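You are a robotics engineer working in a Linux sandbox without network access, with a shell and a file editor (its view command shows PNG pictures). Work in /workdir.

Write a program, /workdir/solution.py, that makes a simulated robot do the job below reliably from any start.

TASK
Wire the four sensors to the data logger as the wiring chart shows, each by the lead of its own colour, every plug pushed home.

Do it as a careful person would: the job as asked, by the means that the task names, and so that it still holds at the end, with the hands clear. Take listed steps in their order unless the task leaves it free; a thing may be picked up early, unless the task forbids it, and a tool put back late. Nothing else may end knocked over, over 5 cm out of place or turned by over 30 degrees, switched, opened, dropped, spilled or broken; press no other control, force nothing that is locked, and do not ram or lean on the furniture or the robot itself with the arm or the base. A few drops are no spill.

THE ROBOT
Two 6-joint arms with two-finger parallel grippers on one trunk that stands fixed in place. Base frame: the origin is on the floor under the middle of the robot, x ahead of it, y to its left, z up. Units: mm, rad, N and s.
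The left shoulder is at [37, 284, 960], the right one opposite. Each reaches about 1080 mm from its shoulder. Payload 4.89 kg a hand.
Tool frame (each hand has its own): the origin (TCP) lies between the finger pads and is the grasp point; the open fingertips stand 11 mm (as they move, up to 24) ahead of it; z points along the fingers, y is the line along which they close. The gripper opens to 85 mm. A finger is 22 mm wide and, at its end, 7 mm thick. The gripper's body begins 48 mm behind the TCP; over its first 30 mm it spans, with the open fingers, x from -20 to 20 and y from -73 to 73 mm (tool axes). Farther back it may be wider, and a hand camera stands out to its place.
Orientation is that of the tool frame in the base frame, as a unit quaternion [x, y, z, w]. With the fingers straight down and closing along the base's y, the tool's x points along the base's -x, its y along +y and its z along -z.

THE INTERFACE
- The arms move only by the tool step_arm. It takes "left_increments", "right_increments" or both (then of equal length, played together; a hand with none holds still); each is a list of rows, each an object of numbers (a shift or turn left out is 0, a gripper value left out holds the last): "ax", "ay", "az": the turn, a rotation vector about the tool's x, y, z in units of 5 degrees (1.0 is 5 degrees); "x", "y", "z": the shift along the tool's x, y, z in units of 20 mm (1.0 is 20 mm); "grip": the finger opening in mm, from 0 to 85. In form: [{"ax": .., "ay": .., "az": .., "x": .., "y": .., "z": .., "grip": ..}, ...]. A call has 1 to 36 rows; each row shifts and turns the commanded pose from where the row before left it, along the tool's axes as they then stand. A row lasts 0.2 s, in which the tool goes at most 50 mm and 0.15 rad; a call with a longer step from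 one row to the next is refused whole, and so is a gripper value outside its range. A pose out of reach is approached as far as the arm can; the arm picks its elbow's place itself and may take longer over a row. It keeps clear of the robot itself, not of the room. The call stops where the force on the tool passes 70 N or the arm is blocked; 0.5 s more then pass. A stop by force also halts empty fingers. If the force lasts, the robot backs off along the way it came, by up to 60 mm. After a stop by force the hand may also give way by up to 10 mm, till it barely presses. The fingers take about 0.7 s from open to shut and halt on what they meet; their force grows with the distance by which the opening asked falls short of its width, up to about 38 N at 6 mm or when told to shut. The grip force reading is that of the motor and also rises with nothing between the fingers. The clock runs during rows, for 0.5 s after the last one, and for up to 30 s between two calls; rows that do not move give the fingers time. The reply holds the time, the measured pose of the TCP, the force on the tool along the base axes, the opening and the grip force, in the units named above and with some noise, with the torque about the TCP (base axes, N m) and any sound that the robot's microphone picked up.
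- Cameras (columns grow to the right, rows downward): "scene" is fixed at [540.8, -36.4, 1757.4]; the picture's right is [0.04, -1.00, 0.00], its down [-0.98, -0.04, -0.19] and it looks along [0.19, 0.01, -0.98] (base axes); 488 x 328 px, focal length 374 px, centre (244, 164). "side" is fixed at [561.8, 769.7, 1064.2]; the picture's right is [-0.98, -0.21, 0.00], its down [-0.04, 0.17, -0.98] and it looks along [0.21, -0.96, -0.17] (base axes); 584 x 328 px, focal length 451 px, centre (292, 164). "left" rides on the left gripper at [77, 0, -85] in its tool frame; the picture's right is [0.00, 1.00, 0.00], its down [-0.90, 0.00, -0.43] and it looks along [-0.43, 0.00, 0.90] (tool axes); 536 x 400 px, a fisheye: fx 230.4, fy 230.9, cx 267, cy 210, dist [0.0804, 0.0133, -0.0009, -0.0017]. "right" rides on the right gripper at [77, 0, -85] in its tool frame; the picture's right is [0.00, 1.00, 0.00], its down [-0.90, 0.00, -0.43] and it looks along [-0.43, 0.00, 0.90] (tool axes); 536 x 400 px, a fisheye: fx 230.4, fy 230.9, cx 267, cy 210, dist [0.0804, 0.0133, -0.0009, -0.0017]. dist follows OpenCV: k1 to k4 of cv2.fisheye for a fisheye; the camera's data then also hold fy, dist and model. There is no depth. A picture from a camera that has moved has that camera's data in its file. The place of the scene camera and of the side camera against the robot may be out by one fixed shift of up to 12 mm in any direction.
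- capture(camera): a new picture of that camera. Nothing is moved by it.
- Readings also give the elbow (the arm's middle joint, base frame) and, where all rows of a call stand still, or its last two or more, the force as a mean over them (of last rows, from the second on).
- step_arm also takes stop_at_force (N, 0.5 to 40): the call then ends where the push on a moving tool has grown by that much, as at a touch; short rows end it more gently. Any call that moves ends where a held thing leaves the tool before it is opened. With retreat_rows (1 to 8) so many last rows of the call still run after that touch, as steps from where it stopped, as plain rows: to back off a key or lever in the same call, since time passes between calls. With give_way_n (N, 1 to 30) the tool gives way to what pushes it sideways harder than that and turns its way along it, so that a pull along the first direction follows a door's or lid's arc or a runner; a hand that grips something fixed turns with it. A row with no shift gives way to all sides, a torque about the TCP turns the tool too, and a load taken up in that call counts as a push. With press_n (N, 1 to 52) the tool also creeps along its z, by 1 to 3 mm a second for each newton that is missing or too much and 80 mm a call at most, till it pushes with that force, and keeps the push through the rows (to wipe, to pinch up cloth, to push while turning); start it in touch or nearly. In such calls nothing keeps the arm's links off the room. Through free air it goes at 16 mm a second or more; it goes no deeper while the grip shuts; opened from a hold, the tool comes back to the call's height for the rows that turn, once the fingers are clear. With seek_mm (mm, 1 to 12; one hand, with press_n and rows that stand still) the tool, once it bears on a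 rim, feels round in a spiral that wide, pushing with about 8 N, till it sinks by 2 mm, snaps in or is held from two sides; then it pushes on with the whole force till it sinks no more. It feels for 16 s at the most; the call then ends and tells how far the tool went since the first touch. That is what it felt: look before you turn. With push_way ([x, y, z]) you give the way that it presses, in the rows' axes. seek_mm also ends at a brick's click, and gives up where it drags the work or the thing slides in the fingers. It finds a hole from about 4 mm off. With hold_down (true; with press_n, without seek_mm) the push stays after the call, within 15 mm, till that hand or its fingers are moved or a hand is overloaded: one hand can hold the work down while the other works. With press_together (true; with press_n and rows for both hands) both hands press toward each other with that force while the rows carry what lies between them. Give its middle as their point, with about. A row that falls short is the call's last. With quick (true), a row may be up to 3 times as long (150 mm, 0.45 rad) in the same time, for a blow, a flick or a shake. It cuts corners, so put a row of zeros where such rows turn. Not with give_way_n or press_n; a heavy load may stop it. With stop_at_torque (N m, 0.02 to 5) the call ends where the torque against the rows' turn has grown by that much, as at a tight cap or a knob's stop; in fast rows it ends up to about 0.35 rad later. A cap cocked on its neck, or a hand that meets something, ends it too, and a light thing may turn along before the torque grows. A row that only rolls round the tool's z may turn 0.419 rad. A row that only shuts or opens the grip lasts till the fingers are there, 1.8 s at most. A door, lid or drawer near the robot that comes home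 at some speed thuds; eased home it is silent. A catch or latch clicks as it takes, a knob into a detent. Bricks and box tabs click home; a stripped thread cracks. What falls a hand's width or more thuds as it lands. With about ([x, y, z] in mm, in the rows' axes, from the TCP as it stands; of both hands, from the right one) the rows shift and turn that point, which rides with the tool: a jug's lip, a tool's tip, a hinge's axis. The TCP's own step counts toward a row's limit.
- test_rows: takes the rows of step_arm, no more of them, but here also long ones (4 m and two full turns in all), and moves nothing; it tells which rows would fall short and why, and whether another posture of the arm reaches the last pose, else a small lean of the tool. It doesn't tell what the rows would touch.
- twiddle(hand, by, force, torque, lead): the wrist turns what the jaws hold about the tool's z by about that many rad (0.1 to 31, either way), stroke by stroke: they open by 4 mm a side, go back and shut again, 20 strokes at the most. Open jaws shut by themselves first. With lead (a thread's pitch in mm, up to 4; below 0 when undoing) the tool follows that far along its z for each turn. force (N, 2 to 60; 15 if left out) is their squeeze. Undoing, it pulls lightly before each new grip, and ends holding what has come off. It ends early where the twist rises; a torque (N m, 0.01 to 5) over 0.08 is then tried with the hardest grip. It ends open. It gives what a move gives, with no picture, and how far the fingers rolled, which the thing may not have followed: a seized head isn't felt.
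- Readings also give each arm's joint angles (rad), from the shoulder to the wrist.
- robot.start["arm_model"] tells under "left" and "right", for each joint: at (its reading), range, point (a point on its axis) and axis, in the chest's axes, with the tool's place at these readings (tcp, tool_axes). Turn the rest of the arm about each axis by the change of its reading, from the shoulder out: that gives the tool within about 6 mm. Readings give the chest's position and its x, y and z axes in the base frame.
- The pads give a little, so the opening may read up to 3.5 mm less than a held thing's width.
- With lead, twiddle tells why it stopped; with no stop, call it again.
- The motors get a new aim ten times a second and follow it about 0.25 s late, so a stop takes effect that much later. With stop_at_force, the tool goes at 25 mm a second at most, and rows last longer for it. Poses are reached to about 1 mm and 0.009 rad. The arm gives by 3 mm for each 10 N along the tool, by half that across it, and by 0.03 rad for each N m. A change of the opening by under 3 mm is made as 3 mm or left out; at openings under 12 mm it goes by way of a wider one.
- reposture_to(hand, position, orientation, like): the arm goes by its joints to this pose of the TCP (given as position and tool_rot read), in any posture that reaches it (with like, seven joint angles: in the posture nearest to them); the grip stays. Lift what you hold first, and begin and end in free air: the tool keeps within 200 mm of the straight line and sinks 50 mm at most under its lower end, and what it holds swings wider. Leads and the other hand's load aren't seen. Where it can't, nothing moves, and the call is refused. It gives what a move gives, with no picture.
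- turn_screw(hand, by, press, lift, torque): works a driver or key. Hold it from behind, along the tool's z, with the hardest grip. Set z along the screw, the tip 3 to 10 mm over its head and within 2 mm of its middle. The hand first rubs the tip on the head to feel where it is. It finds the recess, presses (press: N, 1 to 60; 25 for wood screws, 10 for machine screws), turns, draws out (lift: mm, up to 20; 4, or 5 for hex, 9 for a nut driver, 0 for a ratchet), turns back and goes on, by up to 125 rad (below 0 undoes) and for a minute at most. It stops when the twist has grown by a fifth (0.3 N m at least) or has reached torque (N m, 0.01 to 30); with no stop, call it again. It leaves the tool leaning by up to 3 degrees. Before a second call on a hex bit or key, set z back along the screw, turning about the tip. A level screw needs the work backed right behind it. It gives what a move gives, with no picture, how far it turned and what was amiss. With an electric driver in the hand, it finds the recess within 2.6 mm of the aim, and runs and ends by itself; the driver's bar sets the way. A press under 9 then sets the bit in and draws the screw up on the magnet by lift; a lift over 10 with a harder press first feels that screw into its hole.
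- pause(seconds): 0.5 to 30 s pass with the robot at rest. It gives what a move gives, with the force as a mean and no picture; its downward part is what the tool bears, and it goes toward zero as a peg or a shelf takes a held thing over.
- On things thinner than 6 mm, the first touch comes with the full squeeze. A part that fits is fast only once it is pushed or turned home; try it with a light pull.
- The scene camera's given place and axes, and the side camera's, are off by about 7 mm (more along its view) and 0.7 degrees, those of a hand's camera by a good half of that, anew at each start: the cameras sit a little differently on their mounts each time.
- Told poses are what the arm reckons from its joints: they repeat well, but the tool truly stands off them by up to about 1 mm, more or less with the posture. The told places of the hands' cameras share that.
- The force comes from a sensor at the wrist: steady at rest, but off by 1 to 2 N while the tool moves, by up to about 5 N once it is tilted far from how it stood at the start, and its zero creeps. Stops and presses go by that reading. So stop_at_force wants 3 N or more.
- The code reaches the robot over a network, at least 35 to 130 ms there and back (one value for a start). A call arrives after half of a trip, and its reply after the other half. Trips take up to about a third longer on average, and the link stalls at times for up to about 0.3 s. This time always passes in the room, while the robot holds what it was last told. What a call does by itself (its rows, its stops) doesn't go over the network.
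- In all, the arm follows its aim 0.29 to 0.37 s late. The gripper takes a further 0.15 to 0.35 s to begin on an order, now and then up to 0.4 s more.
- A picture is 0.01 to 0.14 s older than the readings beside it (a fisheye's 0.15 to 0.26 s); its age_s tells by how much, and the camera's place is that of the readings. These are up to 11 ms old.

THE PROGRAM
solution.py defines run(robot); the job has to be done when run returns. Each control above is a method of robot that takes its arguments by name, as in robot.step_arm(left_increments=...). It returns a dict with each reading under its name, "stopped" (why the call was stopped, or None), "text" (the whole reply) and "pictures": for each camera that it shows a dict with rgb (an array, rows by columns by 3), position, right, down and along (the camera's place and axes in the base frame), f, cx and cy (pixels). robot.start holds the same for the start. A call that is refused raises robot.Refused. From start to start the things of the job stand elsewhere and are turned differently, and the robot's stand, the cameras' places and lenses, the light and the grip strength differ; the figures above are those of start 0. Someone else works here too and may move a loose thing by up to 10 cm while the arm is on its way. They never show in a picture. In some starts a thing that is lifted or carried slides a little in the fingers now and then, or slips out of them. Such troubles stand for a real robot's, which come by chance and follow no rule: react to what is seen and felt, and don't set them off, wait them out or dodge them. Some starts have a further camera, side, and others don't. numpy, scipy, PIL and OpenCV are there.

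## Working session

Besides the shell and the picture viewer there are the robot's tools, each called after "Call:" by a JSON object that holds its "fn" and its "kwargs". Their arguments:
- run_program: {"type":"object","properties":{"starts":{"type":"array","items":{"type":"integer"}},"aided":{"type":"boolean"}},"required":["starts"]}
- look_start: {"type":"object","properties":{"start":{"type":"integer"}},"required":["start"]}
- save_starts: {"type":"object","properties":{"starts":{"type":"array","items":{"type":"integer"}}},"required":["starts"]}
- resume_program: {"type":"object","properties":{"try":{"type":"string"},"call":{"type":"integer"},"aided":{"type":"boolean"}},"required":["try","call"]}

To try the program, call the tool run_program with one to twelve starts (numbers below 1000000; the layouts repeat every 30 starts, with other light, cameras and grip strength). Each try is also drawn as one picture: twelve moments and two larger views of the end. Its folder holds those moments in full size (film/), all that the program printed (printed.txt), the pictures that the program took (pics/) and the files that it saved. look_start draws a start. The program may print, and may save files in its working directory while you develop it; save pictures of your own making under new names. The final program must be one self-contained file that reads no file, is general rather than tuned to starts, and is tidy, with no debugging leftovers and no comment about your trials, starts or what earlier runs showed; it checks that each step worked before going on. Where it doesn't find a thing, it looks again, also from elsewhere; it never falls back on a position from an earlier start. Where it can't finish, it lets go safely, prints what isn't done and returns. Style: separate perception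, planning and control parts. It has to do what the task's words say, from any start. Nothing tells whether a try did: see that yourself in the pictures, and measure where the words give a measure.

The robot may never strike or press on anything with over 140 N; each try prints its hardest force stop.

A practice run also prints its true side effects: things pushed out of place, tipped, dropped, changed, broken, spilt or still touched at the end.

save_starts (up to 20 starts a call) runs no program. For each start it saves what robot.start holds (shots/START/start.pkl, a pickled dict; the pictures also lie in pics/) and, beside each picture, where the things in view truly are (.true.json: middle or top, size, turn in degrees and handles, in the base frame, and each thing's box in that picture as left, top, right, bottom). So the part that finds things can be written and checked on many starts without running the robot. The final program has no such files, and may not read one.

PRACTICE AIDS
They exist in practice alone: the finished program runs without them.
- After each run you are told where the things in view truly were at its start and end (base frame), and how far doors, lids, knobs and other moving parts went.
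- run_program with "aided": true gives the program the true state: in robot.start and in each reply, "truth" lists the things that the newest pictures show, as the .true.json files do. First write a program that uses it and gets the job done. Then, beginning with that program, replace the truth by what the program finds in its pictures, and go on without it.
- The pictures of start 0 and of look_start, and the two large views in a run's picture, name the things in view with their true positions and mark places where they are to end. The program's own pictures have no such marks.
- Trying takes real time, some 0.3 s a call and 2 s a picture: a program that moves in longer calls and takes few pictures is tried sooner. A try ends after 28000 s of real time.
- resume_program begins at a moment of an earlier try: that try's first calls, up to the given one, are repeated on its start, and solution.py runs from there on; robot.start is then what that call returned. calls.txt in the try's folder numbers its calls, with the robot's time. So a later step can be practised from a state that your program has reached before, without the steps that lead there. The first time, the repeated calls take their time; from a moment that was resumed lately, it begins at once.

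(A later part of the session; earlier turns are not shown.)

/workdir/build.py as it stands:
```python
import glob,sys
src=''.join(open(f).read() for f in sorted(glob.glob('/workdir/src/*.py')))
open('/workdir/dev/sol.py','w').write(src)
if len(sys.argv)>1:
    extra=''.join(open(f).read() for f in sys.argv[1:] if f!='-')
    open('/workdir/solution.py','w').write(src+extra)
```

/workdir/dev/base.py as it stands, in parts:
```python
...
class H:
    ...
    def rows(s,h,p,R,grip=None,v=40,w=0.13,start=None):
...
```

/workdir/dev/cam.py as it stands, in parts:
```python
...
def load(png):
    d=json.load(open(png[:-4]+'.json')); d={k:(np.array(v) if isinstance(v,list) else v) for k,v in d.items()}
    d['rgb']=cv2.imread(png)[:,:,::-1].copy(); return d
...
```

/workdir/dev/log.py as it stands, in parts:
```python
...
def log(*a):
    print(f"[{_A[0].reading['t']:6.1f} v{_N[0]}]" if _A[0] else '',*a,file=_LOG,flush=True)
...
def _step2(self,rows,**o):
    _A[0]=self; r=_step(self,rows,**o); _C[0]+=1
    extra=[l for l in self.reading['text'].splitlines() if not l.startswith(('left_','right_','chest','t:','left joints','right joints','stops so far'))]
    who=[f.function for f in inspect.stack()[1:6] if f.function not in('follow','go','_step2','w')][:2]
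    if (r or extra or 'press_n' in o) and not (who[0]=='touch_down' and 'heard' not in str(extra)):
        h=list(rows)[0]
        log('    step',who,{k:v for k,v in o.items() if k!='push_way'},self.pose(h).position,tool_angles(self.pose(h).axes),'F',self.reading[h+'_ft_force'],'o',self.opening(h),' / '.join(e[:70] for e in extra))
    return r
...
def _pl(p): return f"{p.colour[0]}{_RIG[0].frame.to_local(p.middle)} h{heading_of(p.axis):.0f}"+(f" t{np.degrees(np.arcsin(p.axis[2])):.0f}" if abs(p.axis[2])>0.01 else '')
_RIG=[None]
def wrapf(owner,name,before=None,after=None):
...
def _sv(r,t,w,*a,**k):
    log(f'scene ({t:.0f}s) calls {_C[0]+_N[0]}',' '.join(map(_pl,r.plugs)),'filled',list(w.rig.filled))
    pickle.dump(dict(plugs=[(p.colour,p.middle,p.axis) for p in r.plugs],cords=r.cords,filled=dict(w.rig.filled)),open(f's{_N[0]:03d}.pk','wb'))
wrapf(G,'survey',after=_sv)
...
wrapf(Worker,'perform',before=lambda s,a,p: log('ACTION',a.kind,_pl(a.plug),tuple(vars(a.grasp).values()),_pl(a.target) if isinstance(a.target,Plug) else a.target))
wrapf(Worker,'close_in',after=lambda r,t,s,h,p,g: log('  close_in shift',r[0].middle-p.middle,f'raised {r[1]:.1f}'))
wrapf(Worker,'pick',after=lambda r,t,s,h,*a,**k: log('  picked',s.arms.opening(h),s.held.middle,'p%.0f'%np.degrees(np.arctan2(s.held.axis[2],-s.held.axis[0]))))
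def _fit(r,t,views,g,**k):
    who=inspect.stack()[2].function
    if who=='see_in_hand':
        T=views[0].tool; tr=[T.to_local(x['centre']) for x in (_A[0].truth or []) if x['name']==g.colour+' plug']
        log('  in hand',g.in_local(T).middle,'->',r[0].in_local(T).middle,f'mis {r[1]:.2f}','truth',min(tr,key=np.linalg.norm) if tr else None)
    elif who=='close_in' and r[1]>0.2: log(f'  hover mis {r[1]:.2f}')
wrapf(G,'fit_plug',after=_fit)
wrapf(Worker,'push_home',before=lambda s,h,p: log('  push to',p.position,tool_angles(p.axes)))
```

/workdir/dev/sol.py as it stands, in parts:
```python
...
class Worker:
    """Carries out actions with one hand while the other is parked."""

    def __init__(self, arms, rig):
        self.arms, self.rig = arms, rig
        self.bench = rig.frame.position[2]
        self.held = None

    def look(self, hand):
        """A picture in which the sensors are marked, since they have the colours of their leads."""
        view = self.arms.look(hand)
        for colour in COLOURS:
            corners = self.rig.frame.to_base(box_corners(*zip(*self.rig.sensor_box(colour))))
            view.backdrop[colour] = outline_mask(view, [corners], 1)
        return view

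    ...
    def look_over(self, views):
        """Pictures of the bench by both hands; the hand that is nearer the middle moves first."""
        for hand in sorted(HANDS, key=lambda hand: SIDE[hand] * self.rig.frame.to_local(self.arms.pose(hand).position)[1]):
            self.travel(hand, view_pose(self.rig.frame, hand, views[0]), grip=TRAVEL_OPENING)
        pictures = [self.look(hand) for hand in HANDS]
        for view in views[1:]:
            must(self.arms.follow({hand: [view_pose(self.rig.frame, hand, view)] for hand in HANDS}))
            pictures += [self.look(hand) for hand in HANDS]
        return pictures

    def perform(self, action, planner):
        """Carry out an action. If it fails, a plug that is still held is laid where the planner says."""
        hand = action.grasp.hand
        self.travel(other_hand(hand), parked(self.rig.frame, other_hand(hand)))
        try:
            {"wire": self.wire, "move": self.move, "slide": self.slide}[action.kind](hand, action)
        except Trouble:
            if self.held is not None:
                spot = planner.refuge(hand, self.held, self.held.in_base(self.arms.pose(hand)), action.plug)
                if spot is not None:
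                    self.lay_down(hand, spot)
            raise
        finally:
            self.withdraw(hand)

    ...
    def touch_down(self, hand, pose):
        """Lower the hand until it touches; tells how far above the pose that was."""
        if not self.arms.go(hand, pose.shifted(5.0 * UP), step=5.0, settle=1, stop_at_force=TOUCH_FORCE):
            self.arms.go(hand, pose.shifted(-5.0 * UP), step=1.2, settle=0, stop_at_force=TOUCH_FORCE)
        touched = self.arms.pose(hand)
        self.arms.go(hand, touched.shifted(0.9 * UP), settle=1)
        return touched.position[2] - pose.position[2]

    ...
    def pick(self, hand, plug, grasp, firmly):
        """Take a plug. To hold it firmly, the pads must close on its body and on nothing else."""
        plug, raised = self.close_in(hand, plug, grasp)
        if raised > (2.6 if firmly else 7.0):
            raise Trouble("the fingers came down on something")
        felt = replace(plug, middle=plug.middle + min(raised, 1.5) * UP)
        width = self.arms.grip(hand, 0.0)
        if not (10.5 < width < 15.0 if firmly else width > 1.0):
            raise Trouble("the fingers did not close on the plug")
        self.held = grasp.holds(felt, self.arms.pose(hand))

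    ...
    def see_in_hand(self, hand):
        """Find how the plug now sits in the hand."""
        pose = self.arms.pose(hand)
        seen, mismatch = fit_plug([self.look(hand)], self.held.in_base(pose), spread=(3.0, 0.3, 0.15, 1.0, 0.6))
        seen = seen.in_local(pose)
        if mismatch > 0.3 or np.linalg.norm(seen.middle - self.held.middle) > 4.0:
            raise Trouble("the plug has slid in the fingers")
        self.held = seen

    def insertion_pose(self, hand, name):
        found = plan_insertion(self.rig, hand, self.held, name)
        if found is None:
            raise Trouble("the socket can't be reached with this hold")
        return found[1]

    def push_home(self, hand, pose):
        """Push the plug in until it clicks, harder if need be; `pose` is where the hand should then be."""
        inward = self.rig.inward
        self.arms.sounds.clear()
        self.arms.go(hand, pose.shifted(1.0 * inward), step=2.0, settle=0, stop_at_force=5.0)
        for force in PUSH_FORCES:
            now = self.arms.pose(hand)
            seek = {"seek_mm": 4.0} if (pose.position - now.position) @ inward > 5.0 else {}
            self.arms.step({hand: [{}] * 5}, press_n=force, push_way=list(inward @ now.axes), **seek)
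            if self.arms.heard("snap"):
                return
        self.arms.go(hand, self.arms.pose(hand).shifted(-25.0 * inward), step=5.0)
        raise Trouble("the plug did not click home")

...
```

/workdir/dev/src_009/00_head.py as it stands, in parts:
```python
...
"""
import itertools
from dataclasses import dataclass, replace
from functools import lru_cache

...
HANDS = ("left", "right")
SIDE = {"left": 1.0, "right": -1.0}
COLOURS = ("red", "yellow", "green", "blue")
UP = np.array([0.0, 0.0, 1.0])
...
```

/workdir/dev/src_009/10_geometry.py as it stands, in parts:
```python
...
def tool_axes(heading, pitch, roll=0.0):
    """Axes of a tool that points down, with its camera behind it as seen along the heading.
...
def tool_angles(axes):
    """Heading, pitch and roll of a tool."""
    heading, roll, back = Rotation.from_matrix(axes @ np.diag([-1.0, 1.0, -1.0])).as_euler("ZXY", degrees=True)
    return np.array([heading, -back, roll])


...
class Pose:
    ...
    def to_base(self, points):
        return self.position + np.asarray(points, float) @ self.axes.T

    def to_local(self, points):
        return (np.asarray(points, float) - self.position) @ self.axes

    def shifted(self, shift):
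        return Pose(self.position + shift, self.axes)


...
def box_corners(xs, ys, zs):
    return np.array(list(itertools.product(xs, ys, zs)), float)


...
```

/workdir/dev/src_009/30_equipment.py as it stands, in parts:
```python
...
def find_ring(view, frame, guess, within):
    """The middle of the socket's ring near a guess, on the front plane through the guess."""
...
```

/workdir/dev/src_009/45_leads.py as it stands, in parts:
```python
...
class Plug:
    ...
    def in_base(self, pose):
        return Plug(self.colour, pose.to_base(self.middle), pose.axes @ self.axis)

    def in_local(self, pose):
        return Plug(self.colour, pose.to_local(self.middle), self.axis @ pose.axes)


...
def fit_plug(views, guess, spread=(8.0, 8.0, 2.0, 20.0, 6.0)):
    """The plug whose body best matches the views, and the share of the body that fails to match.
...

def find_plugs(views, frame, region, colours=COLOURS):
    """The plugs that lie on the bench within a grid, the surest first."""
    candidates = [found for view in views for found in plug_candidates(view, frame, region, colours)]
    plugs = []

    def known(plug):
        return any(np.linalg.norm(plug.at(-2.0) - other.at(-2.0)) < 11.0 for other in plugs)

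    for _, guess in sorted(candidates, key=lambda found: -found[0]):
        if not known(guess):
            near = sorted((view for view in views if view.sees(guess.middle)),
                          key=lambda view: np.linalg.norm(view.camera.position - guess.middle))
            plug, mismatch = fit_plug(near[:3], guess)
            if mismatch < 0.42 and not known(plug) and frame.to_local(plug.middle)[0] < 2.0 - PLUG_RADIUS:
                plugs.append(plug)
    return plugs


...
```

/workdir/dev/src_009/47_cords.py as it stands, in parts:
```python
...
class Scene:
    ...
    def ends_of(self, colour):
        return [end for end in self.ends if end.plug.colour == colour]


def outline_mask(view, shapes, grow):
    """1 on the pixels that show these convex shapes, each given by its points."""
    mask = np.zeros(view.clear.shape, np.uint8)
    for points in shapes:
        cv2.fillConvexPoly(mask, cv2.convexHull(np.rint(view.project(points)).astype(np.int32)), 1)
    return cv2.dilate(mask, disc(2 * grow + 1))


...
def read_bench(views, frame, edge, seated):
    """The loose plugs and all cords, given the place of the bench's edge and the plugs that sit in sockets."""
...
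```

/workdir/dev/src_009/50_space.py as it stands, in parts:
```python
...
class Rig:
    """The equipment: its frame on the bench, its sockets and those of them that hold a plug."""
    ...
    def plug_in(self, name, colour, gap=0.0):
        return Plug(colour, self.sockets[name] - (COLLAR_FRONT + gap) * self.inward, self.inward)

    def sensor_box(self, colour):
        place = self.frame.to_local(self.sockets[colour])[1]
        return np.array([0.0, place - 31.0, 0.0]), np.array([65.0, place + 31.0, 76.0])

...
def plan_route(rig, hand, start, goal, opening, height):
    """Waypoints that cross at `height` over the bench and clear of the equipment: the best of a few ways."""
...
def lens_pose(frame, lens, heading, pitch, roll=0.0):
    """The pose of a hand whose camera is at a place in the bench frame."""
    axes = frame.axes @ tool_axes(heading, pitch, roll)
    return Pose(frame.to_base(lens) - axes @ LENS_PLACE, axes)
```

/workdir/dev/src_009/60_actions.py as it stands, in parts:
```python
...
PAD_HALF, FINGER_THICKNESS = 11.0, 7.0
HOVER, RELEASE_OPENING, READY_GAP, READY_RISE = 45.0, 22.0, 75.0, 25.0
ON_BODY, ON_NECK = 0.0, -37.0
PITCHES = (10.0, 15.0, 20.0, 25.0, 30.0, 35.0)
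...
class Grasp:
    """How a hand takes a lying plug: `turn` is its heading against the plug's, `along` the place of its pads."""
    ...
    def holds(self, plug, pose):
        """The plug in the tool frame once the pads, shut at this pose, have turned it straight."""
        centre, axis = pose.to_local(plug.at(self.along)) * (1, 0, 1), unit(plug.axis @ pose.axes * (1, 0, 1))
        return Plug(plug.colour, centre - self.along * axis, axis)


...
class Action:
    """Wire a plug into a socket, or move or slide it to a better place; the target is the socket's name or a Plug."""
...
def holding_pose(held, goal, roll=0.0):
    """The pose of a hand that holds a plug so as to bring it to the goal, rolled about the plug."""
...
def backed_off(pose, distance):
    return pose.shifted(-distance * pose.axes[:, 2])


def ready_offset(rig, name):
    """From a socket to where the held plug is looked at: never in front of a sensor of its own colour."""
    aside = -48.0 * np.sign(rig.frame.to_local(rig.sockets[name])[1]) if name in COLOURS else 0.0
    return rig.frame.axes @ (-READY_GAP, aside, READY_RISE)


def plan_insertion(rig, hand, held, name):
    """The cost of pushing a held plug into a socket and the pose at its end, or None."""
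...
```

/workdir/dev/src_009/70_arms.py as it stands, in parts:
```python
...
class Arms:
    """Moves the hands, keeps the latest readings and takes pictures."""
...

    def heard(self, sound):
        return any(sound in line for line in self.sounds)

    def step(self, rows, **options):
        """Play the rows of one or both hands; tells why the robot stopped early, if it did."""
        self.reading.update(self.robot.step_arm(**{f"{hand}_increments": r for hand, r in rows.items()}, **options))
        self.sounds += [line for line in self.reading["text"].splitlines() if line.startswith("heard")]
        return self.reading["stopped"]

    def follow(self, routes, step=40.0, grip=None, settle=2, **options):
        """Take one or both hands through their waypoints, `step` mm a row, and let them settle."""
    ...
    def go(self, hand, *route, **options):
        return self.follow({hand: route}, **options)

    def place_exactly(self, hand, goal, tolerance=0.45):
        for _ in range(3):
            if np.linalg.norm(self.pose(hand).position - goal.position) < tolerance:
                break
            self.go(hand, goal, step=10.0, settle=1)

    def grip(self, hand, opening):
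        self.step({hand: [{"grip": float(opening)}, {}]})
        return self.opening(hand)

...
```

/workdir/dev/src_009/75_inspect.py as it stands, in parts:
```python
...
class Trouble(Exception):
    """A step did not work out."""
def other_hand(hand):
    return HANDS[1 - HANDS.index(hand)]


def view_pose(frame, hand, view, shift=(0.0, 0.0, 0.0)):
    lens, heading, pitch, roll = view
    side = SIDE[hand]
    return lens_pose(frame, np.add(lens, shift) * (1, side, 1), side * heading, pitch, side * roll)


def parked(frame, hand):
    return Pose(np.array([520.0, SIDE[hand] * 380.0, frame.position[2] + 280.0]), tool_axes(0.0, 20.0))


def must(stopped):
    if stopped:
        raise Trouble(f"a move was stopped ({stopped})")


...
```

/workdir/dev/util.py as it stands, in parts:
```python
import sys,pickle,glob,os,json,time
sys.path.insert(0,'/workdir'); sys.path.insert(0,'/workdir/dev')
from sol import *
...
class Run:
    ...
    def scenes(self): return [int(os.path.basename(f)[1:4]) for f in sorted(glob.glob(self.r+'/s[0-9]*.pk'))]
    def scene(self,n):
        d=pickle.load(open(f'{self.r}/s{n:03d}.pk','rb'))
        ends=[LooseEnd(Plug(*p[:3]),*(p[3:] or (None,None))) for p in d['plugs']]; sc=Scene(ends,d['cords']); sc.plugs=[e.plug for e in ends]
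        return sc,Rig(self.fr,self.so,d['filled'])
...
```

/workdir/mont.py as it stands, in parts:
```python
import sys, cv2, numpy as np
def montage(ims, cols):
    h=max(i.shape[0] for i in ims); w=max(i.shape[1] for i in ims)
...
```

View /workdir/v/a.png

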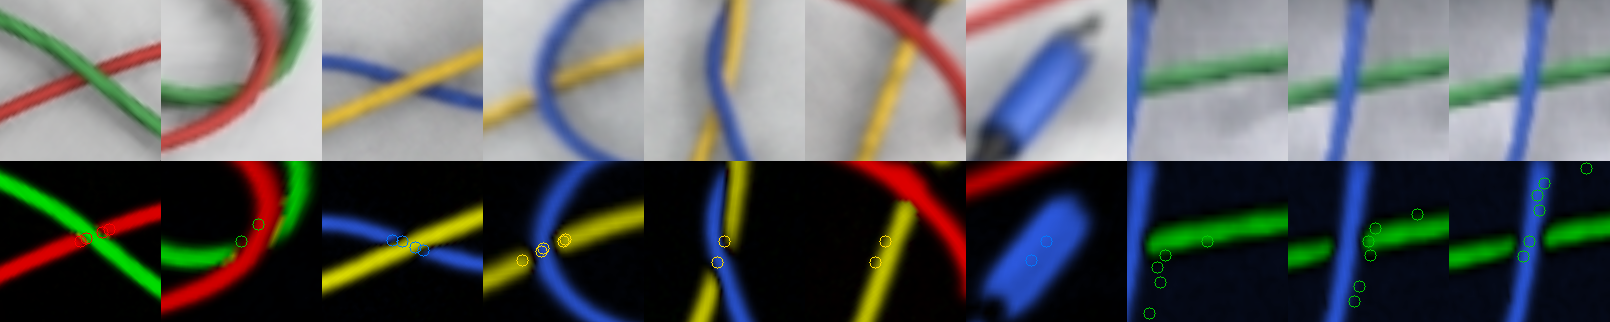

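```bash
cd /workdir; cat > src/80_worker.py <<'EOF'


# =============================================================================
# Control: handling the plugs
# =============================================================================

BENCH_VIEWS = (((-215, 115, 220), 0, 14, 0), ((-135, 215, 200), -50, 15, 0))
CLOSER_VIEWS = (((-190, 10, 170), 15, 12, 0), ((-165, 120, 150), 0, 14, 0), ((-175, 260, 160), -10, 12, 0),
                ((-290, 90, 190), 0, 5, 0))
TRAVEL_OPENING, CROSSING_HEIGHT, CLEAR_HEIGHT, EARLY_TOUCH = 38.0, 105.0, 170.0, 0.9
TOUCH_FORCE, SNAG_FORCE, PROBE_FORCES, PUSH_FORCES = 4.0, 8.0, (6.0, 14.0), (22.0, 30.0, 38.0, 46.0)
GIVE = 0.13                # mm by which the hand is held short of its aim for each newton
PROBES = ((0.0, 0.0), (0.0, 2.5), (0.0, -2.5), (2.5, 0.0), (-2.5, 0.0), (0.0, 5.0), (0.0, -5.0))
SIDESTEPS = ((0.0, 0.0), (-30.0, 0.0), (0.0, 35.0), (0.0, -35.0), (-60.0, 0.0))


class Worker:
    """Carries out actions with one hand while the other is parked."""

    def __init__(self, arms, rig):
        self.arms, self.rig = arms, rig
        self.bench = rig.frame.position[2]
        self.held = None

    def look(self, hand):
        """A picture in which the sensors are marked, since they have the colours of their leads."""
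        view = self.arms.look(hand)
        for colour in COLOURS:
            corners = self.rig.frame.to_base(box_corners(*zip(*self.rig.sensor_box(colour))))
            view.backdrop[colour] = outline_mask(view, [corners], 1)
        return view

    def travel(self, hand, goal, step=35.0, **options):
        opening = max(self.arms.opening(hand), options.get("grip", 0.0))
        route = plan_route(self.rig, hand, self.arms.pose(hand), goal, opening, CROSSING_HEIGHT)
        must(self.arms.go(hand, *route, step=step, **options))

    def park(self, hand):
        if np.linalg.norm(self.arms.pose(hand).position - parked(self.rig.frame, hand).position) > 5.0:
            self.travel(hand, parked(self.rig.frame, hand))

    def look_over(self):
        """Pictures of the bench by both hands; the hand that is nearer the middle moves first."""
        frame = self.rig.frame
        for hand in sorted(HANDS, key=lambda hand: SIDE[hand] * frame.to_local(self.arms.pose(hand).position)[1]):
            self.travel(hand, view_pose(frame, hand, BENCH_VIEWS[0]), grip=TRAVEL_OPENING)
        pictures = [self.look(hand) for hand in HANDS]
        for view in BENCH_VIEWS[1:]:
            must(self.arms.follow({hand: [view_pose(frame, hand, view)] for hand in HANDS}))
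            pictures += [self.look(hand) for hand in HANDS]
        return pictures

    def look_closer(self):
        """Further pictures of the bench, from lower down and by one hand at a time."""
        pictures = []
        for hand in HANDS:
            self.park(other_hand(hand))
            for view in CLOSER_VIEWS:
                self.travel(hand, view_pose(self.rig.frame, hand, view))
                pictures.append(self.look(hand))
        return pictures

    def perform(self, action, planner):
        """Carry out an action. If it fails, a plug that is still held is laid where the planner says."""
        hand = action.grasp.hand
        self.park(other_hand(hand))
        try:
            getattr(self, action.kind)(hand, action)
        except Trouble:
            if self.held is not None:
                self.put_away(hand, planner.refuges(action, self.held, self.held.in_base(self.arms.pose(hand))))
            raise
        finally:
            self.withdraw(hand)

    def put_away(self, hand, spots):
        """Lay what is held at the first of these spots that its cord allows, else right below."""
        for spot in spots:
            with suppress(Trouble):
                return self.lay_down(hand, spot)
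            if self.held is None:
                return None
        pose = self.arms.pose(hand)
        drop = self.held.in_base(pose).middle[2] - self.bench
        return self.arms.go(hand, pose.shifted(-drop * UP), step=5.0, stop_at_force=SNAG_FORCE)

    def withdraw(self, hand):
        """Let go and bring the fingers up clear of the cords, stepping aside if one has caught on them."""
        self.held = None
        if self.arms.opening(hand) < RELEASE_OPENING - 4.0:
            self.arms.grip(hand, RELEASE_OPENING)
        start = self.arms.pose(hand)
        for way in SIDESTEPS:
            low = start.shifted(self.rig.frame.axes @ (*way, 0.0))
            back = backed_off(low, HOVER)
            depth, _, height = self.rig.frame.to_local(back.position)
            clear = back.shifted(min(0.0, -90.0 - depth) * self.rig.inward + max(0.0, CLEAR_HEIGHT - height) * UP)
            if not self.arms.go(hand, low, back, clear, step=15.0, stop_at_force=SNAG_FORCE):
                return
            self.arms.go(hand, start, step=15.0, stop_at_force=SNAG_FORCE)
        raise Trouble("a cord has caught on the fingers")

    def touch_down(self, hand, pose):
        """Lower the hand until it touches; tells how far above the pose that was."""
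        if not self.arms.go(hand, pose.shifted(5.0 * UP), step=5.0, settle=1, stop_at_force=TOUCH_FORCE):
            self.arms.go(hand, pose.shifted(-5.0 * UP), step=1.2, settle=0, stop_at_force=TOUCH_FORCE)
        touched = self.arms.pose(hand)
        self.arms.go(hand, touched.shifted(EARLY_TOUCH * UP), settle=1)
        return touched.position[2] - pose.position[2] - EARLY_TOUCH

    def close_in(self, hand, action, find):
        """Look at a plug or a piece of cord from close by, with `find`, and set the open fingers round it.

        Returns it as it lies now and how far above the bench the fingers came to rest.
        """
        grasp = action.grasp
        self.travel(hand, backed_off(grasp.pose(action.plug, self.bench), HOVER), grip=grasp.opening)
        seen = find(self.look(hand), action.plug)
        if seen is None:
            raise Trouble("the lead is not where it was")
        pose = grasp.pose(seen, self.bench)
        self.arms.go(hand, backed_off(pose, 25.0), step=12.0, settle=1, stop_at_force=SNAG_FORCE)
        return seen, self.touch_down(hand, pose)

    def pick_plug(self, hand, action, firmly):
        """Take a plug. To hold it firmly, the pads must close on its body and on nothing else."""
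        plug, raised = self.close_in(hand, action, find_plug_again)
        if raised > (1.7 if firmly else 6.0):
            raise Trouble("the fingers came down on something")
        felt = replace(plug, middle=plug.middle + min(raised, 0.8) * UP)
        width = self.arms.grip(hand, 0.0)
        if not (10.5 < width < 15.0 if firmly else 1.0 < width < 20.0):
            raise Trouble("the fingers did not close on the plug")
        self.held = action.grasp.holds(felt, self.arms.pose(hand))

    def pick_cord(self, hand, action):
        piece, raised = self.close_in(hand, action, find_cord_piece)
        if raised > 2.0:
            raise Trouble("the fingers came down on something")
        if self.arms.grip(hand, 0.0) > 6.0:
            raise Trouble("the fingers closed on more than the cord")
        self.held = action.grasp.holds(piece, self.arms.pose(hand))

    def carry(self, hand, *route):
        """Take what is held through these poses of the hand, stopping if its cord catches."""
        width = self.arms.opening(hand)
        stopped = self.arms.go(hand, *route, step=20.0, stop_at_force=SNAG_FORCE)
        if self.arms.opening(hand) < 0.5 * width:
            self.held = None
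            raise Trouble("the lead slipped out")
        must(stopped)

    def carry_over(self, hand, goal):
        start = self.arms.pose(hand)
        self.carry(hand, *plan_route(self.rig, hand, start, goal, self.arms.opening(hand), CROSSING_HEIGHT))

    def lay_down(self, hand, spot):
        pose = holding_pose(self.held, spot)
        self.carry_over(hand, pose.shifted(20.0 * UP))
        self.touch_down(hand, pose)

    def see_in_hand(self, hand):
        """Find how the plug now sits in the hand."""
        pose = self.arms.pose(hand)
        seen, mismatch = fit_plug([self.look(hand)], self.held.in_base(pose), spread=(3.0, 0.3, 0.15, 1.0, 0.6))
        seen = seen.in_local(pose)
        if mismatch > 0.3 or np.linalg.norm(seen.middle - self.held.middle) > 4.0:
            raise Trouble("the plug has slid in the fingers")
        self.held = seen

    def insertion_pose(self, hand, name):
        found = plan_insertion(self.rig, hand, self.held, name)
        if found is None:
            raise Trouble("the socket can't be reached with this hold")
        return found[1]

    def sight_socket(self, hand, name):
        """The pose in which the held plug is home, by a look at the socket from right in front of it."""
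        pose, socket = self.insertion_pose(hand, name), self.rig.sockets[name]
        self.carry(hand, pose.shifted(READY_RISE * UP - READY_GAP * self.rig.inward))
        ring = find_ring(self.look(hand), self.rig.frame, socket, 4.0)
        return pose if ring is None else pose.shifted(ring - socket)

    def press(self, hand, force):
        """Push toward the sockets with this force; tells where the hand then is on that way."""
        self.arms.step({hand: [{}] * 5}, press_n=force, push_way=list(self.rig.inward @ self.arms.pose(hand).axes))
        return self.arms.pose(hand).position @ self.rig.inward

    def ease(self, hand, distance):
        self.arms.go(hand, self.arms.pose(hand).shifted(-distance * self.rig.inward), step=5.0)

    def feel_hole(self, hand, pose):
        """Set the pin into the hole, where it yields to a push as the socket's face does not."""
        inward = self.rig.inward
        for way in PROBES:
            aim = pose.shifted(self.rig.frame.axes @ (0.0, *way))
            self.arms.place_exactly(hand, aim.shifted(-PIN_CLEAR * inward))
            self.arms.go(hand, aim, step=2.0, settle=0, stop_at_force=5.0)
            light, firm = (self.press(hand, force) for force in PROBE_FORCES)
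            if self.arms.heard("snap") or firm - light > 1.0 or firm > pose.position @ inward - 6.0:
                return True
            self.ease(hand, 7.0)
        return False

    def push_home(self, hand):
        """Push the plug on until it clicks, harder if need be, then take the push off."""
        force, harder = PROBE_FORCES[-1], iter(PUSH_FORCES)
        while not self.arms.heard("snap") and force < PUSH_FORCES[-1]:
            force = next(harder)
            self.press(hand, force)
        self.ease(hand, GIVE * max(0.0, -self.arms.force(hand) @ self.rig.inward))
        return self.arms.heard("snap")

    def insert(self, hand, name):
        """Bring the held plug to a socket, come down in front of it and push it home."""
        inward = self.rig.inward
        self.carry_over(hand, self.insertion_pose(hand, name).shifted(ready_offset(self.rig, name)))
        self.see_in_hand(hand)
        pose = self.sight_socket(hand, name)
        before = pose.shifted(-PIN_CLEAR * inward)
        self.carry(hand, before.shifted(READY_RISE * UP - 5.0 * inward), before)
        self.arms.sounds.clear()
        if not (self.feel_hole(hand, pose) and self.push_home(hand)):
            self.ease(hand, 30.0)
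            raise Trouble("the plug did not click home")
        self.rig.filled[name] = self.held.colour

    def wire(self, hand, action):
        self.pick_plug(hand, action, firmly=True)
        self.insert(hand, action.target)

    def move(self, hand, action):
        self.pick_plug(hand, action, firmly=False)
        self.lay_down(hand, action.target)
EOF
python3 - <<'EOF'
import re
def sub(f,a,b):
    s=open(f).read(); assert a in s,(f,a); open(f,'w').write(s.replace(a,b))
sub('src/00_head.py','import itertools\n','import itertools\nfrom contextlib import suppress\n')
sub('src/45_leads.py','def find_plugs(','''def find_plug_again(view, plug):
    """A plug as a close view shows it; None if it is no longer about where it lay."""
    seen, mismatch = fit_plug([view], plug, spread=(5.0, 5.0, 0.1, 12.0, 0.3))
    return seen if mismatch < 0.35 and np.linalg.norm(seen.middle - plug.middle) < 7.0 else None


def find_plugs(''')
sub('src/70_arms.py','    def heard(self','''    def force(self, hand):
        return np.array(self.reading[f"{hand}_ft_force"], float)

    def heard(self''')
sub('src/70_arms.py','''        self.reading.update(self.robot.step_arm(**{f"{hand}_increments": r for hand, r in rows.items()}, **options))
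''','''        try:
            self.reading.update(self.robot.step_arm(**{f"{hand}_increments": r for hand, r in rows.items()}, **options))
        except self.robot.Refused as refusal:
            return str(refusal)
''')
sub('src/60_actions.py','READY_RISE = 45.0, 22.0, 75.0, 25.0','READY_RISE, PIN_CLEAR = 45.0, 22.0, 75.0, 17.0, 16.0')
sub('src/60_actions.py','ON_BODY, ON_NECK = 0.0, -37.0','ON_BODY, ON_NECK = -3.0, -37.0')
EOF
grep -n "heard" runs/009_start124/log.txt | head -3; head -30 runs/009_start124/log.txt | cut -c1-220; grep -n "capture" runs/009_start124/calls.txt | sed -n 15,24p; ls runs/009_start124 | head -20
```

```text
10:[ 113.0 v22]     step ['push_home', 'wire'] {'press_n': 22.0, 'seek_mm': 4.0} [879.3 -56.8 807.5] [-0.6 14.4 -1.8] F [-1.3, 0.9, 1.5] o 13.3 the right tool went since the first touch: [7.0, 1.2, 1.6] / heard: snap / stopped in row 5 (right hand): it sank and bears again, or is held fro
64:[ 502.2 v60]     step ['push_home', 'wire'] {'press_n': 22.0, 'seek_mm': 4.0} [ 880.7 -342.3  809.3] [-1.9 13.2  0.1] F [-0.1, 0.3, 1.2] o 12.8 the right tool went since the first touch: [6.9, 1.1, 2.0] / heard: snap / stopped in row 5 (right hand): it sank and bears again, or is held fro
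73:[ 561.2 v66]     step ['push_home', 'wire'] {'press_n': 22.0, 'seek_mm': 4.0} [877.  -91.2 807.4] [-0.5 15.4 -1.2] F [-0.4, -0.8, 1.1] o 13.6 the right tool went since the first touch: [6.4, 0.9, 1.4] / heard: snap / stopped in row 5 (right hand): it sank and bears again, or is held fro
[  41.6 v14] rig [900.5 -75.9 740.8] 0.06
[  59.0 v16] wiring {'red': 4, 'yellow': 1, 'green': 3, 'blue': 6}
[  71.0 v20] scene (4s) calls 42 r[-153.6 -112.8    7. ] h99 g[-156.2  -22.4    7. ] h60 r[-195.3 -119.9    7. ] h99 g[-120.   -43.7    7. ] h60 b[-195.7   58.3    7. ] h-99 y[-67.6 131.5   7. ] h-73 y[-107.6  117.9    7
[  71.0 v20] ACTION wire g[-120.   -43.7    7. ] h60 ('right', 20.0, 0.0, 0.0, 27.0, 0.0) 3
[  88.6 v21]   close_in shift [ 0.  0. -0.] raised 1.0
[  90.1 v21]   picked 13.6 [-0.5  0.  21.3] p20
[  97.8 v22]   in hand [-0.5  0.  21.3] -> [ 0.  -0.3 21.2] mis 0.16 truth [-0.2 -0.8 23.7]
[ 105.4 v22]   push to [878.4 -58.6 805.8] [ 0.1 19.8  0. ]
[ 107.5 v22]     step ['push_home', 'wire'] {'stop_at_force': 5.0} [871.5 -57.9 805.7] [ 0.1 19.9  0.1] F [3.4, 1.4, 0.1] o 13.6 stopped in row 7 (right hand): the force on the tool changed by as muc
[ 113.0 v22]     step ['push_home', 'wire'] {'press_n': 22.0, 'seek_mm': 4.0} [879.3 -56.8 807.5] [-0.6 14.4 -1.8] F [-1.3, 0.9, 1.5] o 13.3 the right tool went since the first touch: [7.0, 1.2, 1.6] / heard: snap / stop
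[ 126.2 v26]   gap green 17.0 1.5
[ 126.2 v26] scene (4s) calls 67 r[-195.3 -119.9    7. ] h100 r[-153.9 -112.7    7. ] h100 g[-160.4   18.5    7. ] h32 y[-107.3  117.8    7. ] h-71 y[-67.3 131.3   7. ] h-73 b[-195.4   58.2    7. ] h-98 b[-155.2   52.1  
[ 126.2 v26] ACTION wire g[-160.4   18.5    7. ] h32 ('right', 35.0, 0.0, 0.0, 27.0, 0.0) green
[ 137.8 v27]   hover mis 0.33
[ 144.4 v27]   close_in shift [-0.1  0.3 -0. ] raised 1.2
[ 145.9 v27]   picked 13.6 [-0.   0.  23.6] p35
[ 160.4 v28]   in hand [-0.  -0.  23.6] -> [ 1.  -0.4 23. ] mis 0.41 truth [ 1.2 -0.9 25.3]
[ 174.4 v28]   TROUBLE the plug has slid in the fingers
[ 185.2 v32] scene (4s) calls 90 r[-153.9 -112.8    7. ] h100 r[-195.2 -119.9    7. ] h100 b[-195.7   58.3    7. ] h-99 y[-107.5  117.7    7. ] h-72 y[-67.4 131.3   7. ] h-73 b[-155.5   52.2    7. ] h-99 g[ -95.5 -184.2 
[ 185.2 v32] ACTION wire g[ -95.5 -184.2    7. ] h-11 ('right', 20.0, 6.0, 0.0, 27.0, 0.0) green
[ 198.2 v33]   hover mis 0.31
[ 204.8 v33]   close_in shift [ 1.9 -0.4 -0. ] raised 0.8
[ 206.5 v33]   picked 12.8 [-0.2 -0.  23.6] p20
[ 212.6 v34]   in hand [-0.2 -0.  23.6] -> [-0.1 -0.3 23.7] mis 0.22 truth [ 4.1 -0.4 21.6]
[ 217.8 v34]   push to [ 877.2 -343.9  807.5] [ 0.1 21.1  0. ]
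[ 220.0 v34]     step ['push_home', 'wire'] {'stop_at_force': 5.0} [ 871.6 -342.7  808.7] [ 0.3 21.6 -0.3] F [1.5, 0.3, 2.5] o 12.5 stopped in row 8 (right hand): the force on the tool changed by as muc
[ 227.7 v34]     step ['push_home', 'wire'] {'press_n': 22.0, 'seek_mm': 4.0} [ 878.4 -343.2  810.7] [ 0.  16.   0.3] F [0.1, -0.1, 2.1] o 12.5 the right tool went since the first touch: [4.5, -0.1, 1.9] / stopped in row
[ 229.3 v34]     step ['push_home', 'wire'] {'press_n': 36.0} [ 879.3 -343.1  810.9] [-0.1 14.2  0.4] F [-35.8, -2.4, 8.8] o 12.5 
[ 231.0 v34]     step ['push_home', 'wire'] {'press_n': 50.0} [ 883.9 -342.9  810.5] [-0.1 13.7  0.4] F [-47.3, -2.9, 8.9] o 12.5 
[ 248.7 v34]   TROUBLE the plug did not click home
32:32 51.3 s capture
35:35 59.1 s capture
38:38 68.4 s capture
39:39 68.5 s capture
41:41 71.1 s capture
42:42 71.3 s capture
45:45 82.6 s capture
52:52 97.9 s capture
63:63 123.6 s capture
64:64 123.7 s capture
cal.pk
calls.txt
film
film.png
log.txt
pics
printed.txt
s020.pk
s026.pk
s032.pk
s038.pk
s043.pk
s048.pk
s053.pk
s058.pk
s064.pk
s070.pk
s076.pk
s082.pk
s087.pk
```

```bash
cd /workdir; cat > src/90_job.py <<'EOF'


def survey(worker):
    rig = worker.rig
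    views = worker.look_over()
    return read_bench(views, rig.frame, -240.0, [rig.plug_in(name, colour) for name, colour in rig.filled.items()])
EOF
python3 - <<'EOF'
def sub(f,a,b):
    s=open(f).read(); assert a in s,(f,a); open(f,'w').write(s.replace(a,b))
sub('dev/log.py',"' '.join(map(_pl,r.plugs)),","' '.join(_pl(e.plug)+(' X%s'%np.where(e.crossed)[0][:1] if e.crossed.any() else '') for e in r.ends),")
sub('dev/log.py',"plugs=[(p.colour,p.middle,p.axis) for p in r.plugs]","plugs=[(e.plug.colour,e.plug.middle,e.plug.axis,e.course,e.crossed) for e in r.ends]")
sub('dev/log.py',"""after=lambda r,t,s,h,p,g: log('  close_in shift',r[0].middle-p.middle,f'raised {r[1]:.1f}'))""","""after=lambda r,t,s,h,a,f: log('  close_in shift',r[0].middle-a.plug.middle,f'raised {r[1]:.1f}'))""")
sub('dev/log.py',"wrapf(Worker,'pick',after=","for _n in ('pick_plug','pick_cord'): wrapf(Worker,_n,after=")
sub('dev/log.py',"who=='close_in'","who=='find_plug_again'")
sub('dev/log.py',"wrapf(Worker,'push_home',before=lambda s,h,p: log('  push to',p.position,tool_angles(p.axes)))","""wrapf(Worker,'feel_hole',before=lambda s,h,p: log('  push to',p.position,tool_angles(p.axes)))
wrapf(G,'find_ring',after=lambda r,t,v,f,g,w: _RIG[0] and log('  ring',None if r is None else r-g))""")
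sub('dev/log.py',"if f.function not in('follow','go','_step2','w')][:2]","if f.function not in('follow','go','_step2','w','carry','<genexpr>')][:2]")
sub('dev/log.py',"inspect.stack()[1:6]","inspect.stack()[1:9]")
EOF
cat > dev/exp0.py <<'EOF'


def setup(robot,run,filled={}):
    p,a,so,mo=pickle.load(open(f'/workdir/runs/{run}/cal.pk','rb'))
    arms=Arms(robot); arms.mounts=mo
    arms.step({h:[{}] for h in HANDS})
    rig=Rig(Pose(p,a),so,dict(filled)); _RIG[0]=rig
    pickle.dump((p,a,so,mo),open('cal.pk','wb'))
    return arms,rig,Worker(arms,rig)
def near(scene,rig,colour,d,a):
    return min(scene.ends_of(colour),key=lambda e:np.linalg.norm(rig.frame.to_local(e.plug.middle)[:2]-(d,a))).plug
def snap(arms,hand,name):
    v=arms.look(hand); cv2.imwrite(name+'.png',np.clip(v.image*220,0,255).astype(np.uint8)[...,::-1])
    T=[(t['name'],_RIG[0].frame.to_local(t['centre'])) for t in arms.truth or [] if 'plug' in t['name']]
    log(name,' '.join(f'{n[0]}{p}' for n,p in T))
EOF
cat > dev/exp1.py <<'EOF'
def run(robot):
    arms,rig,w=setup(robot,'009_start124'); fr=rig.frame
    sc=survey(w); p=near(sc,rig,'yellow',-107,118)
    w.travel('right',lens_pose(fr,(-230,-190,230),65,55))
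    a=Action('wire',p,Grasp('left',20.,0.,0.,27.),1)
    w.pick_plug('left',a,True)
    start=arms.pose('left')
    for h in (120,220,320,400,470):
        w.carry('left',start.shifted(h*UP)); snap(arms,'right',f'x{h}')
    top=Pose(fr.to_base([-160,200,490]),tool_axes(-45,20))
    w.carry('left',top); snap(arms,'right','xa')
    w.carry('left',Pose(fr.to_base([-160,200,350]),top.axes)); snap(arms,'right','xb')
    w.carry('left',Pose(fr.to_base([-140,140,240]),top.axes)); snap(arms,'right','xc')
    w.park('right')
    w.carry('left',Pose(fr.to_base([-110,85,110]),tool_axes(0,20)))
    w.insert('left',1); w.withdraw('left')
    sc=survey(w)
EOF
python3 build.py dev/log.py dev/exp0.py dev/exp1.py
```

```text
(no output)
```

Call:
{"fn": "resume_program", "kwargs": {"try": "009_start124", "call": 42, "aided": true}}

```text
start 124: the program ran to its end; ended at 188 s after 53 calls; force stops 0; side effects: none; picture: runs/010_start124/film.png
truly, at the start (base frame, mm): red lead middle [745.0, -307.0, 743.0]; red plug middle [705.0, -196.0, 747.0], turned 19.0 degrees; red plug middle [746.0, -189.0, 747.0], turned -172.0 degrees; yellow lead middle [775.0, 159.0, 743.0]; yellow plug middle [793.0, 43.0, 747.0], turned -11.0 degrees; yellow plug middle [833.0, 56.0, 747.0], turned -163.0 degrees; blue lead middle [741.0, 94.0, 744.0]; blue plug middle [704.0, -17.0, 747.0], turned -9.0 degrees; blue plug middle [745.0, -23.0, 747.0], turned -8.0 degrees; green lead middle [767.0, -213.0, 743.0]; green plug middle [744.0, -98.0, 747.0], turned 148.0 degrees; green plug middle [780.0, -119.0, 747.0], turned 148.0 degrees
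truly, at the end (base frame, mm): red lead middle [745.0, -307.0, 743.0]; red plug middle [705.0, -196.0, 747.0], turned 19.0 degrees; red plug middle [746.0, -189.0, 747.0], turned -172.0 degrees; yellow lead middle [727.0, 18.0, 751.0]; yellow plug middle [885.0, 9.0, 786.0], turned 59.0 degrees; yellow plug middle [708.0, 159.0, 747.0], turned 156.0 degrees; blue lead middle [808.0, 51.0, 743.0]; blue plug middle [713.0, -18.0, 747.0], turned 134.0 degrees; blue plug middle [742.0, -47.0, 747.0], turned 133.0 degrees; green lead middle [767.0, -213.0, 743.0]; green plug middle [744.0, -98.0, 747.0], turned 148.0 degrees; green plug middle [780.0, -119.0, 747.0], turned 148.0 degrees; black sieve middle [875.0, 395.0, 756.0], turned -110.0 degrees; cell head middle [850.0, -550.0, 765.0], turned -90.0 degrees; sieve lid middle [760.0, 395.0, 754.0], turned -90.0 degrees; wiring chart middle [1192.0, -69.0, 873.0], turned -111.0 degrees
```

```bash
cd /workdir; cut -c1-260 runs/010_start124/log.txt; cat > dev/xs.py <<'EOF'
import sys; sys.path.insert(0,'/workdir/dev')
from util import *
R=Run(sys.argv[1]); fs=sorted(glob.glob(R.r+'/x*.png'),key=os.path.getmtime) if len(sys.argv)<3 else [R.r+'/'+n+'.png' for n in sys.argv[2:]]
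ims=[cv2.resize(cv2.imread(f)[:330,60:480],(390,306)) for f in fs]
for im,f in zip(ims,fs): cv2.putText(im,os.path.basename(f),(3,14),0,0.5,(255,0,255),1)
for n in R.scenes(): ims.append(cv2.copyMakeBorder(cv2.resize(R.top(n)[0],(390,178)),0,128,0,0,0))
while len(ims)%4: ims.append(ims[0]*0)
cv2.imwrite('/workdir/v/a.png',np.vstack([np.hstack(ims[i:i+4]) for i in range(0,len(ims),4)]))
EOF
python3 dev/xs.py 010_start124 x120 x220 x320 x400 x470 xa xb xc
```

```text
[  80.8 v4] scene (4s) calls 8 r[-153.8 -113.     7. ] h100 r[-195.2 -120.1    7. ] h100 g[-156.2  -22.4    7. ] h60 g[-119.9  -43.4    7. ] h60 y[-107.8  117.6    7. ] h-70 X[25] y[-68.  131.1   7. ] h-71 X[47] b[-195.7   58.1    7. ] h-99 X[49] b[-155.6   52
[  98.3 v5]   close_in shift [ 0.6 -0.6 -0. ] raised -1.6
[  99.8 v5]   picked 13.6 [-3.5  0.  23.3] p20
[ 105.7 v6] x120 r[-195.7 -119.9    6.2] r[-154.7 -113.     6.2] y[-107.4  117.   127.2] y[-65.4 132.9   5.2] b[-194.5   59.1    5.2] b[-154.5   52.     5.2] g[-156.6  -22.     6.2] g[-120.6  -43.     6.2]
[ 110.9 v7] x220 r[-195.7 -119.9    6.2] r[-154.7 -113.     6.2] y[-108.4  119.   226.2] y[-32.4 114.9   6.2] b[-201.5   59.1    5.2] b[-160.5   53.     5.2] g[-156.6  -22.     6.2] g[-120.6  -43.     6.2]
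[ 116.2 v8] x320 r[-195.7 -119.9    6.2] r[-154.7 -113.     6.2] y[-107.4  119.   326.2] y[-39.4 121.9  11.2] b[-190.5   60.1    5.2] b[-157.5   33.     5.2] g[-156.6  -22.     6.2] g[-120.6  -43.     6.2]
[ 120.6 v9] x400 r[-195.7 -119.9    6.2] r[-154.7 -113.     6.2] y[-107.4  119.   406.2] y[-111.4  174.    28.2] b[-187.5   58.1    6.2] b[-158.5   29.     6.2] g[-156.6  -22.     6.2] g[-120.6  -43.     6.2]
[ 124.7 v10] x470 r[-195.7 -119.9    6.2] r[-154.7 -113.     6.2] y[-107.4  119.   476.2] y[-135.3  191.    99.2] b[-187.5   58.1    6.2] b[-158.5   29.     6.2] g[-156.6  -22.     6.2] g[-120.6  -43.     6.2]
[ 129.5 v11] xa r[-195.7 -119.9    6.2] r[-154.7 -113.     6.2] y[-153.3  193.   470.2] y[-209.3  252.1   94.2] b[-187.5   58.1    6.2] b[-158.5   29.     6.2] g[-156.6  -22.     6.2] g[-120.6  -43.     6.2]
[ 136.3 v12] xb r[-195.7 -119.9    6.2] r[-154.7 -113.     6.2] y[-153.3  194.   330.2] y[-207.3  247.1   18.2] b[-187.5   58.1    6.2] b[-158.5   29.     6.2] g[-156.6  -22.     6.2] g[-120.6  -43.     6.2]
[ 142.7 v13] xc r[-195.7 -119.9    6.2] r[-154.7 -113.     6.2] y[-134.4  133.   220.2] y[-198.3  238.1    5.2] b[-187.5   58.1    6.2] b[-158.5   29.     6.2] g[-156.6  -22.     6.2] g[-120.6  -43.     6.2]
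[ 156.6 v14]   in hand [-3.5 -0.  23.3] -> [-4.7 -0.6 23.8] mis 0.08 truth [-2.  -0.5 22.2]
[ 158.1 v15]   ring [ 0.  -0.5 -0.9]
[ 162.3 v15]   push to [872.9   9.2 805.6] [ 0.1 20.   0. ]
[ 164.6 v15]     step ['feel_hole', 'insert'] {'stop_at_force': 5.0} [870.1   9.6 805.2] [ 0.2 20.4 -0. ] F [3.5, -0.3, -0.4] o 13.6 stopped in row 8 (left hand): the force on the tool changed by as much
[ 166.3 v15]     step ['press', 'feel_hole'] {'press_n': 6.0} [870.4   9.4 805.4] [ 0.5 20.   0. ] F [-3.9, 1.8, 0.5] o 13.6 
[ 168.0 v15]     step ['press', 'feel_hole'] {'press_n': 14.0} [871.6   9.2 805.7] [ 0.6 19.6  0.1] F [-12.6, 5.3, 1.6] o 13.6 
[ 169.7 v15]     step ['press', 'push_home'] {'press_n': 22.0} [875.5   9.5 805.5] [ 0.4 19.3  0.3] F [-19.8, 5.5, 2.0] o 13.6 heard: snap
[ 187.9 v19] scene (5s) calls 53 r[-153.8 -113.     7. ] h100 g[-156.2  -22.4    7. ] h60 g[-119.9  -43.4    7. ] h60 r[-195.2 -120.1    7. ] h100 y[-192.   233.2    7. ] h66 b[-187.3   57.2    7. ] h-135 X[60] b[-158.1   28.9    7. ] h-136 X[9] filled [1]
```

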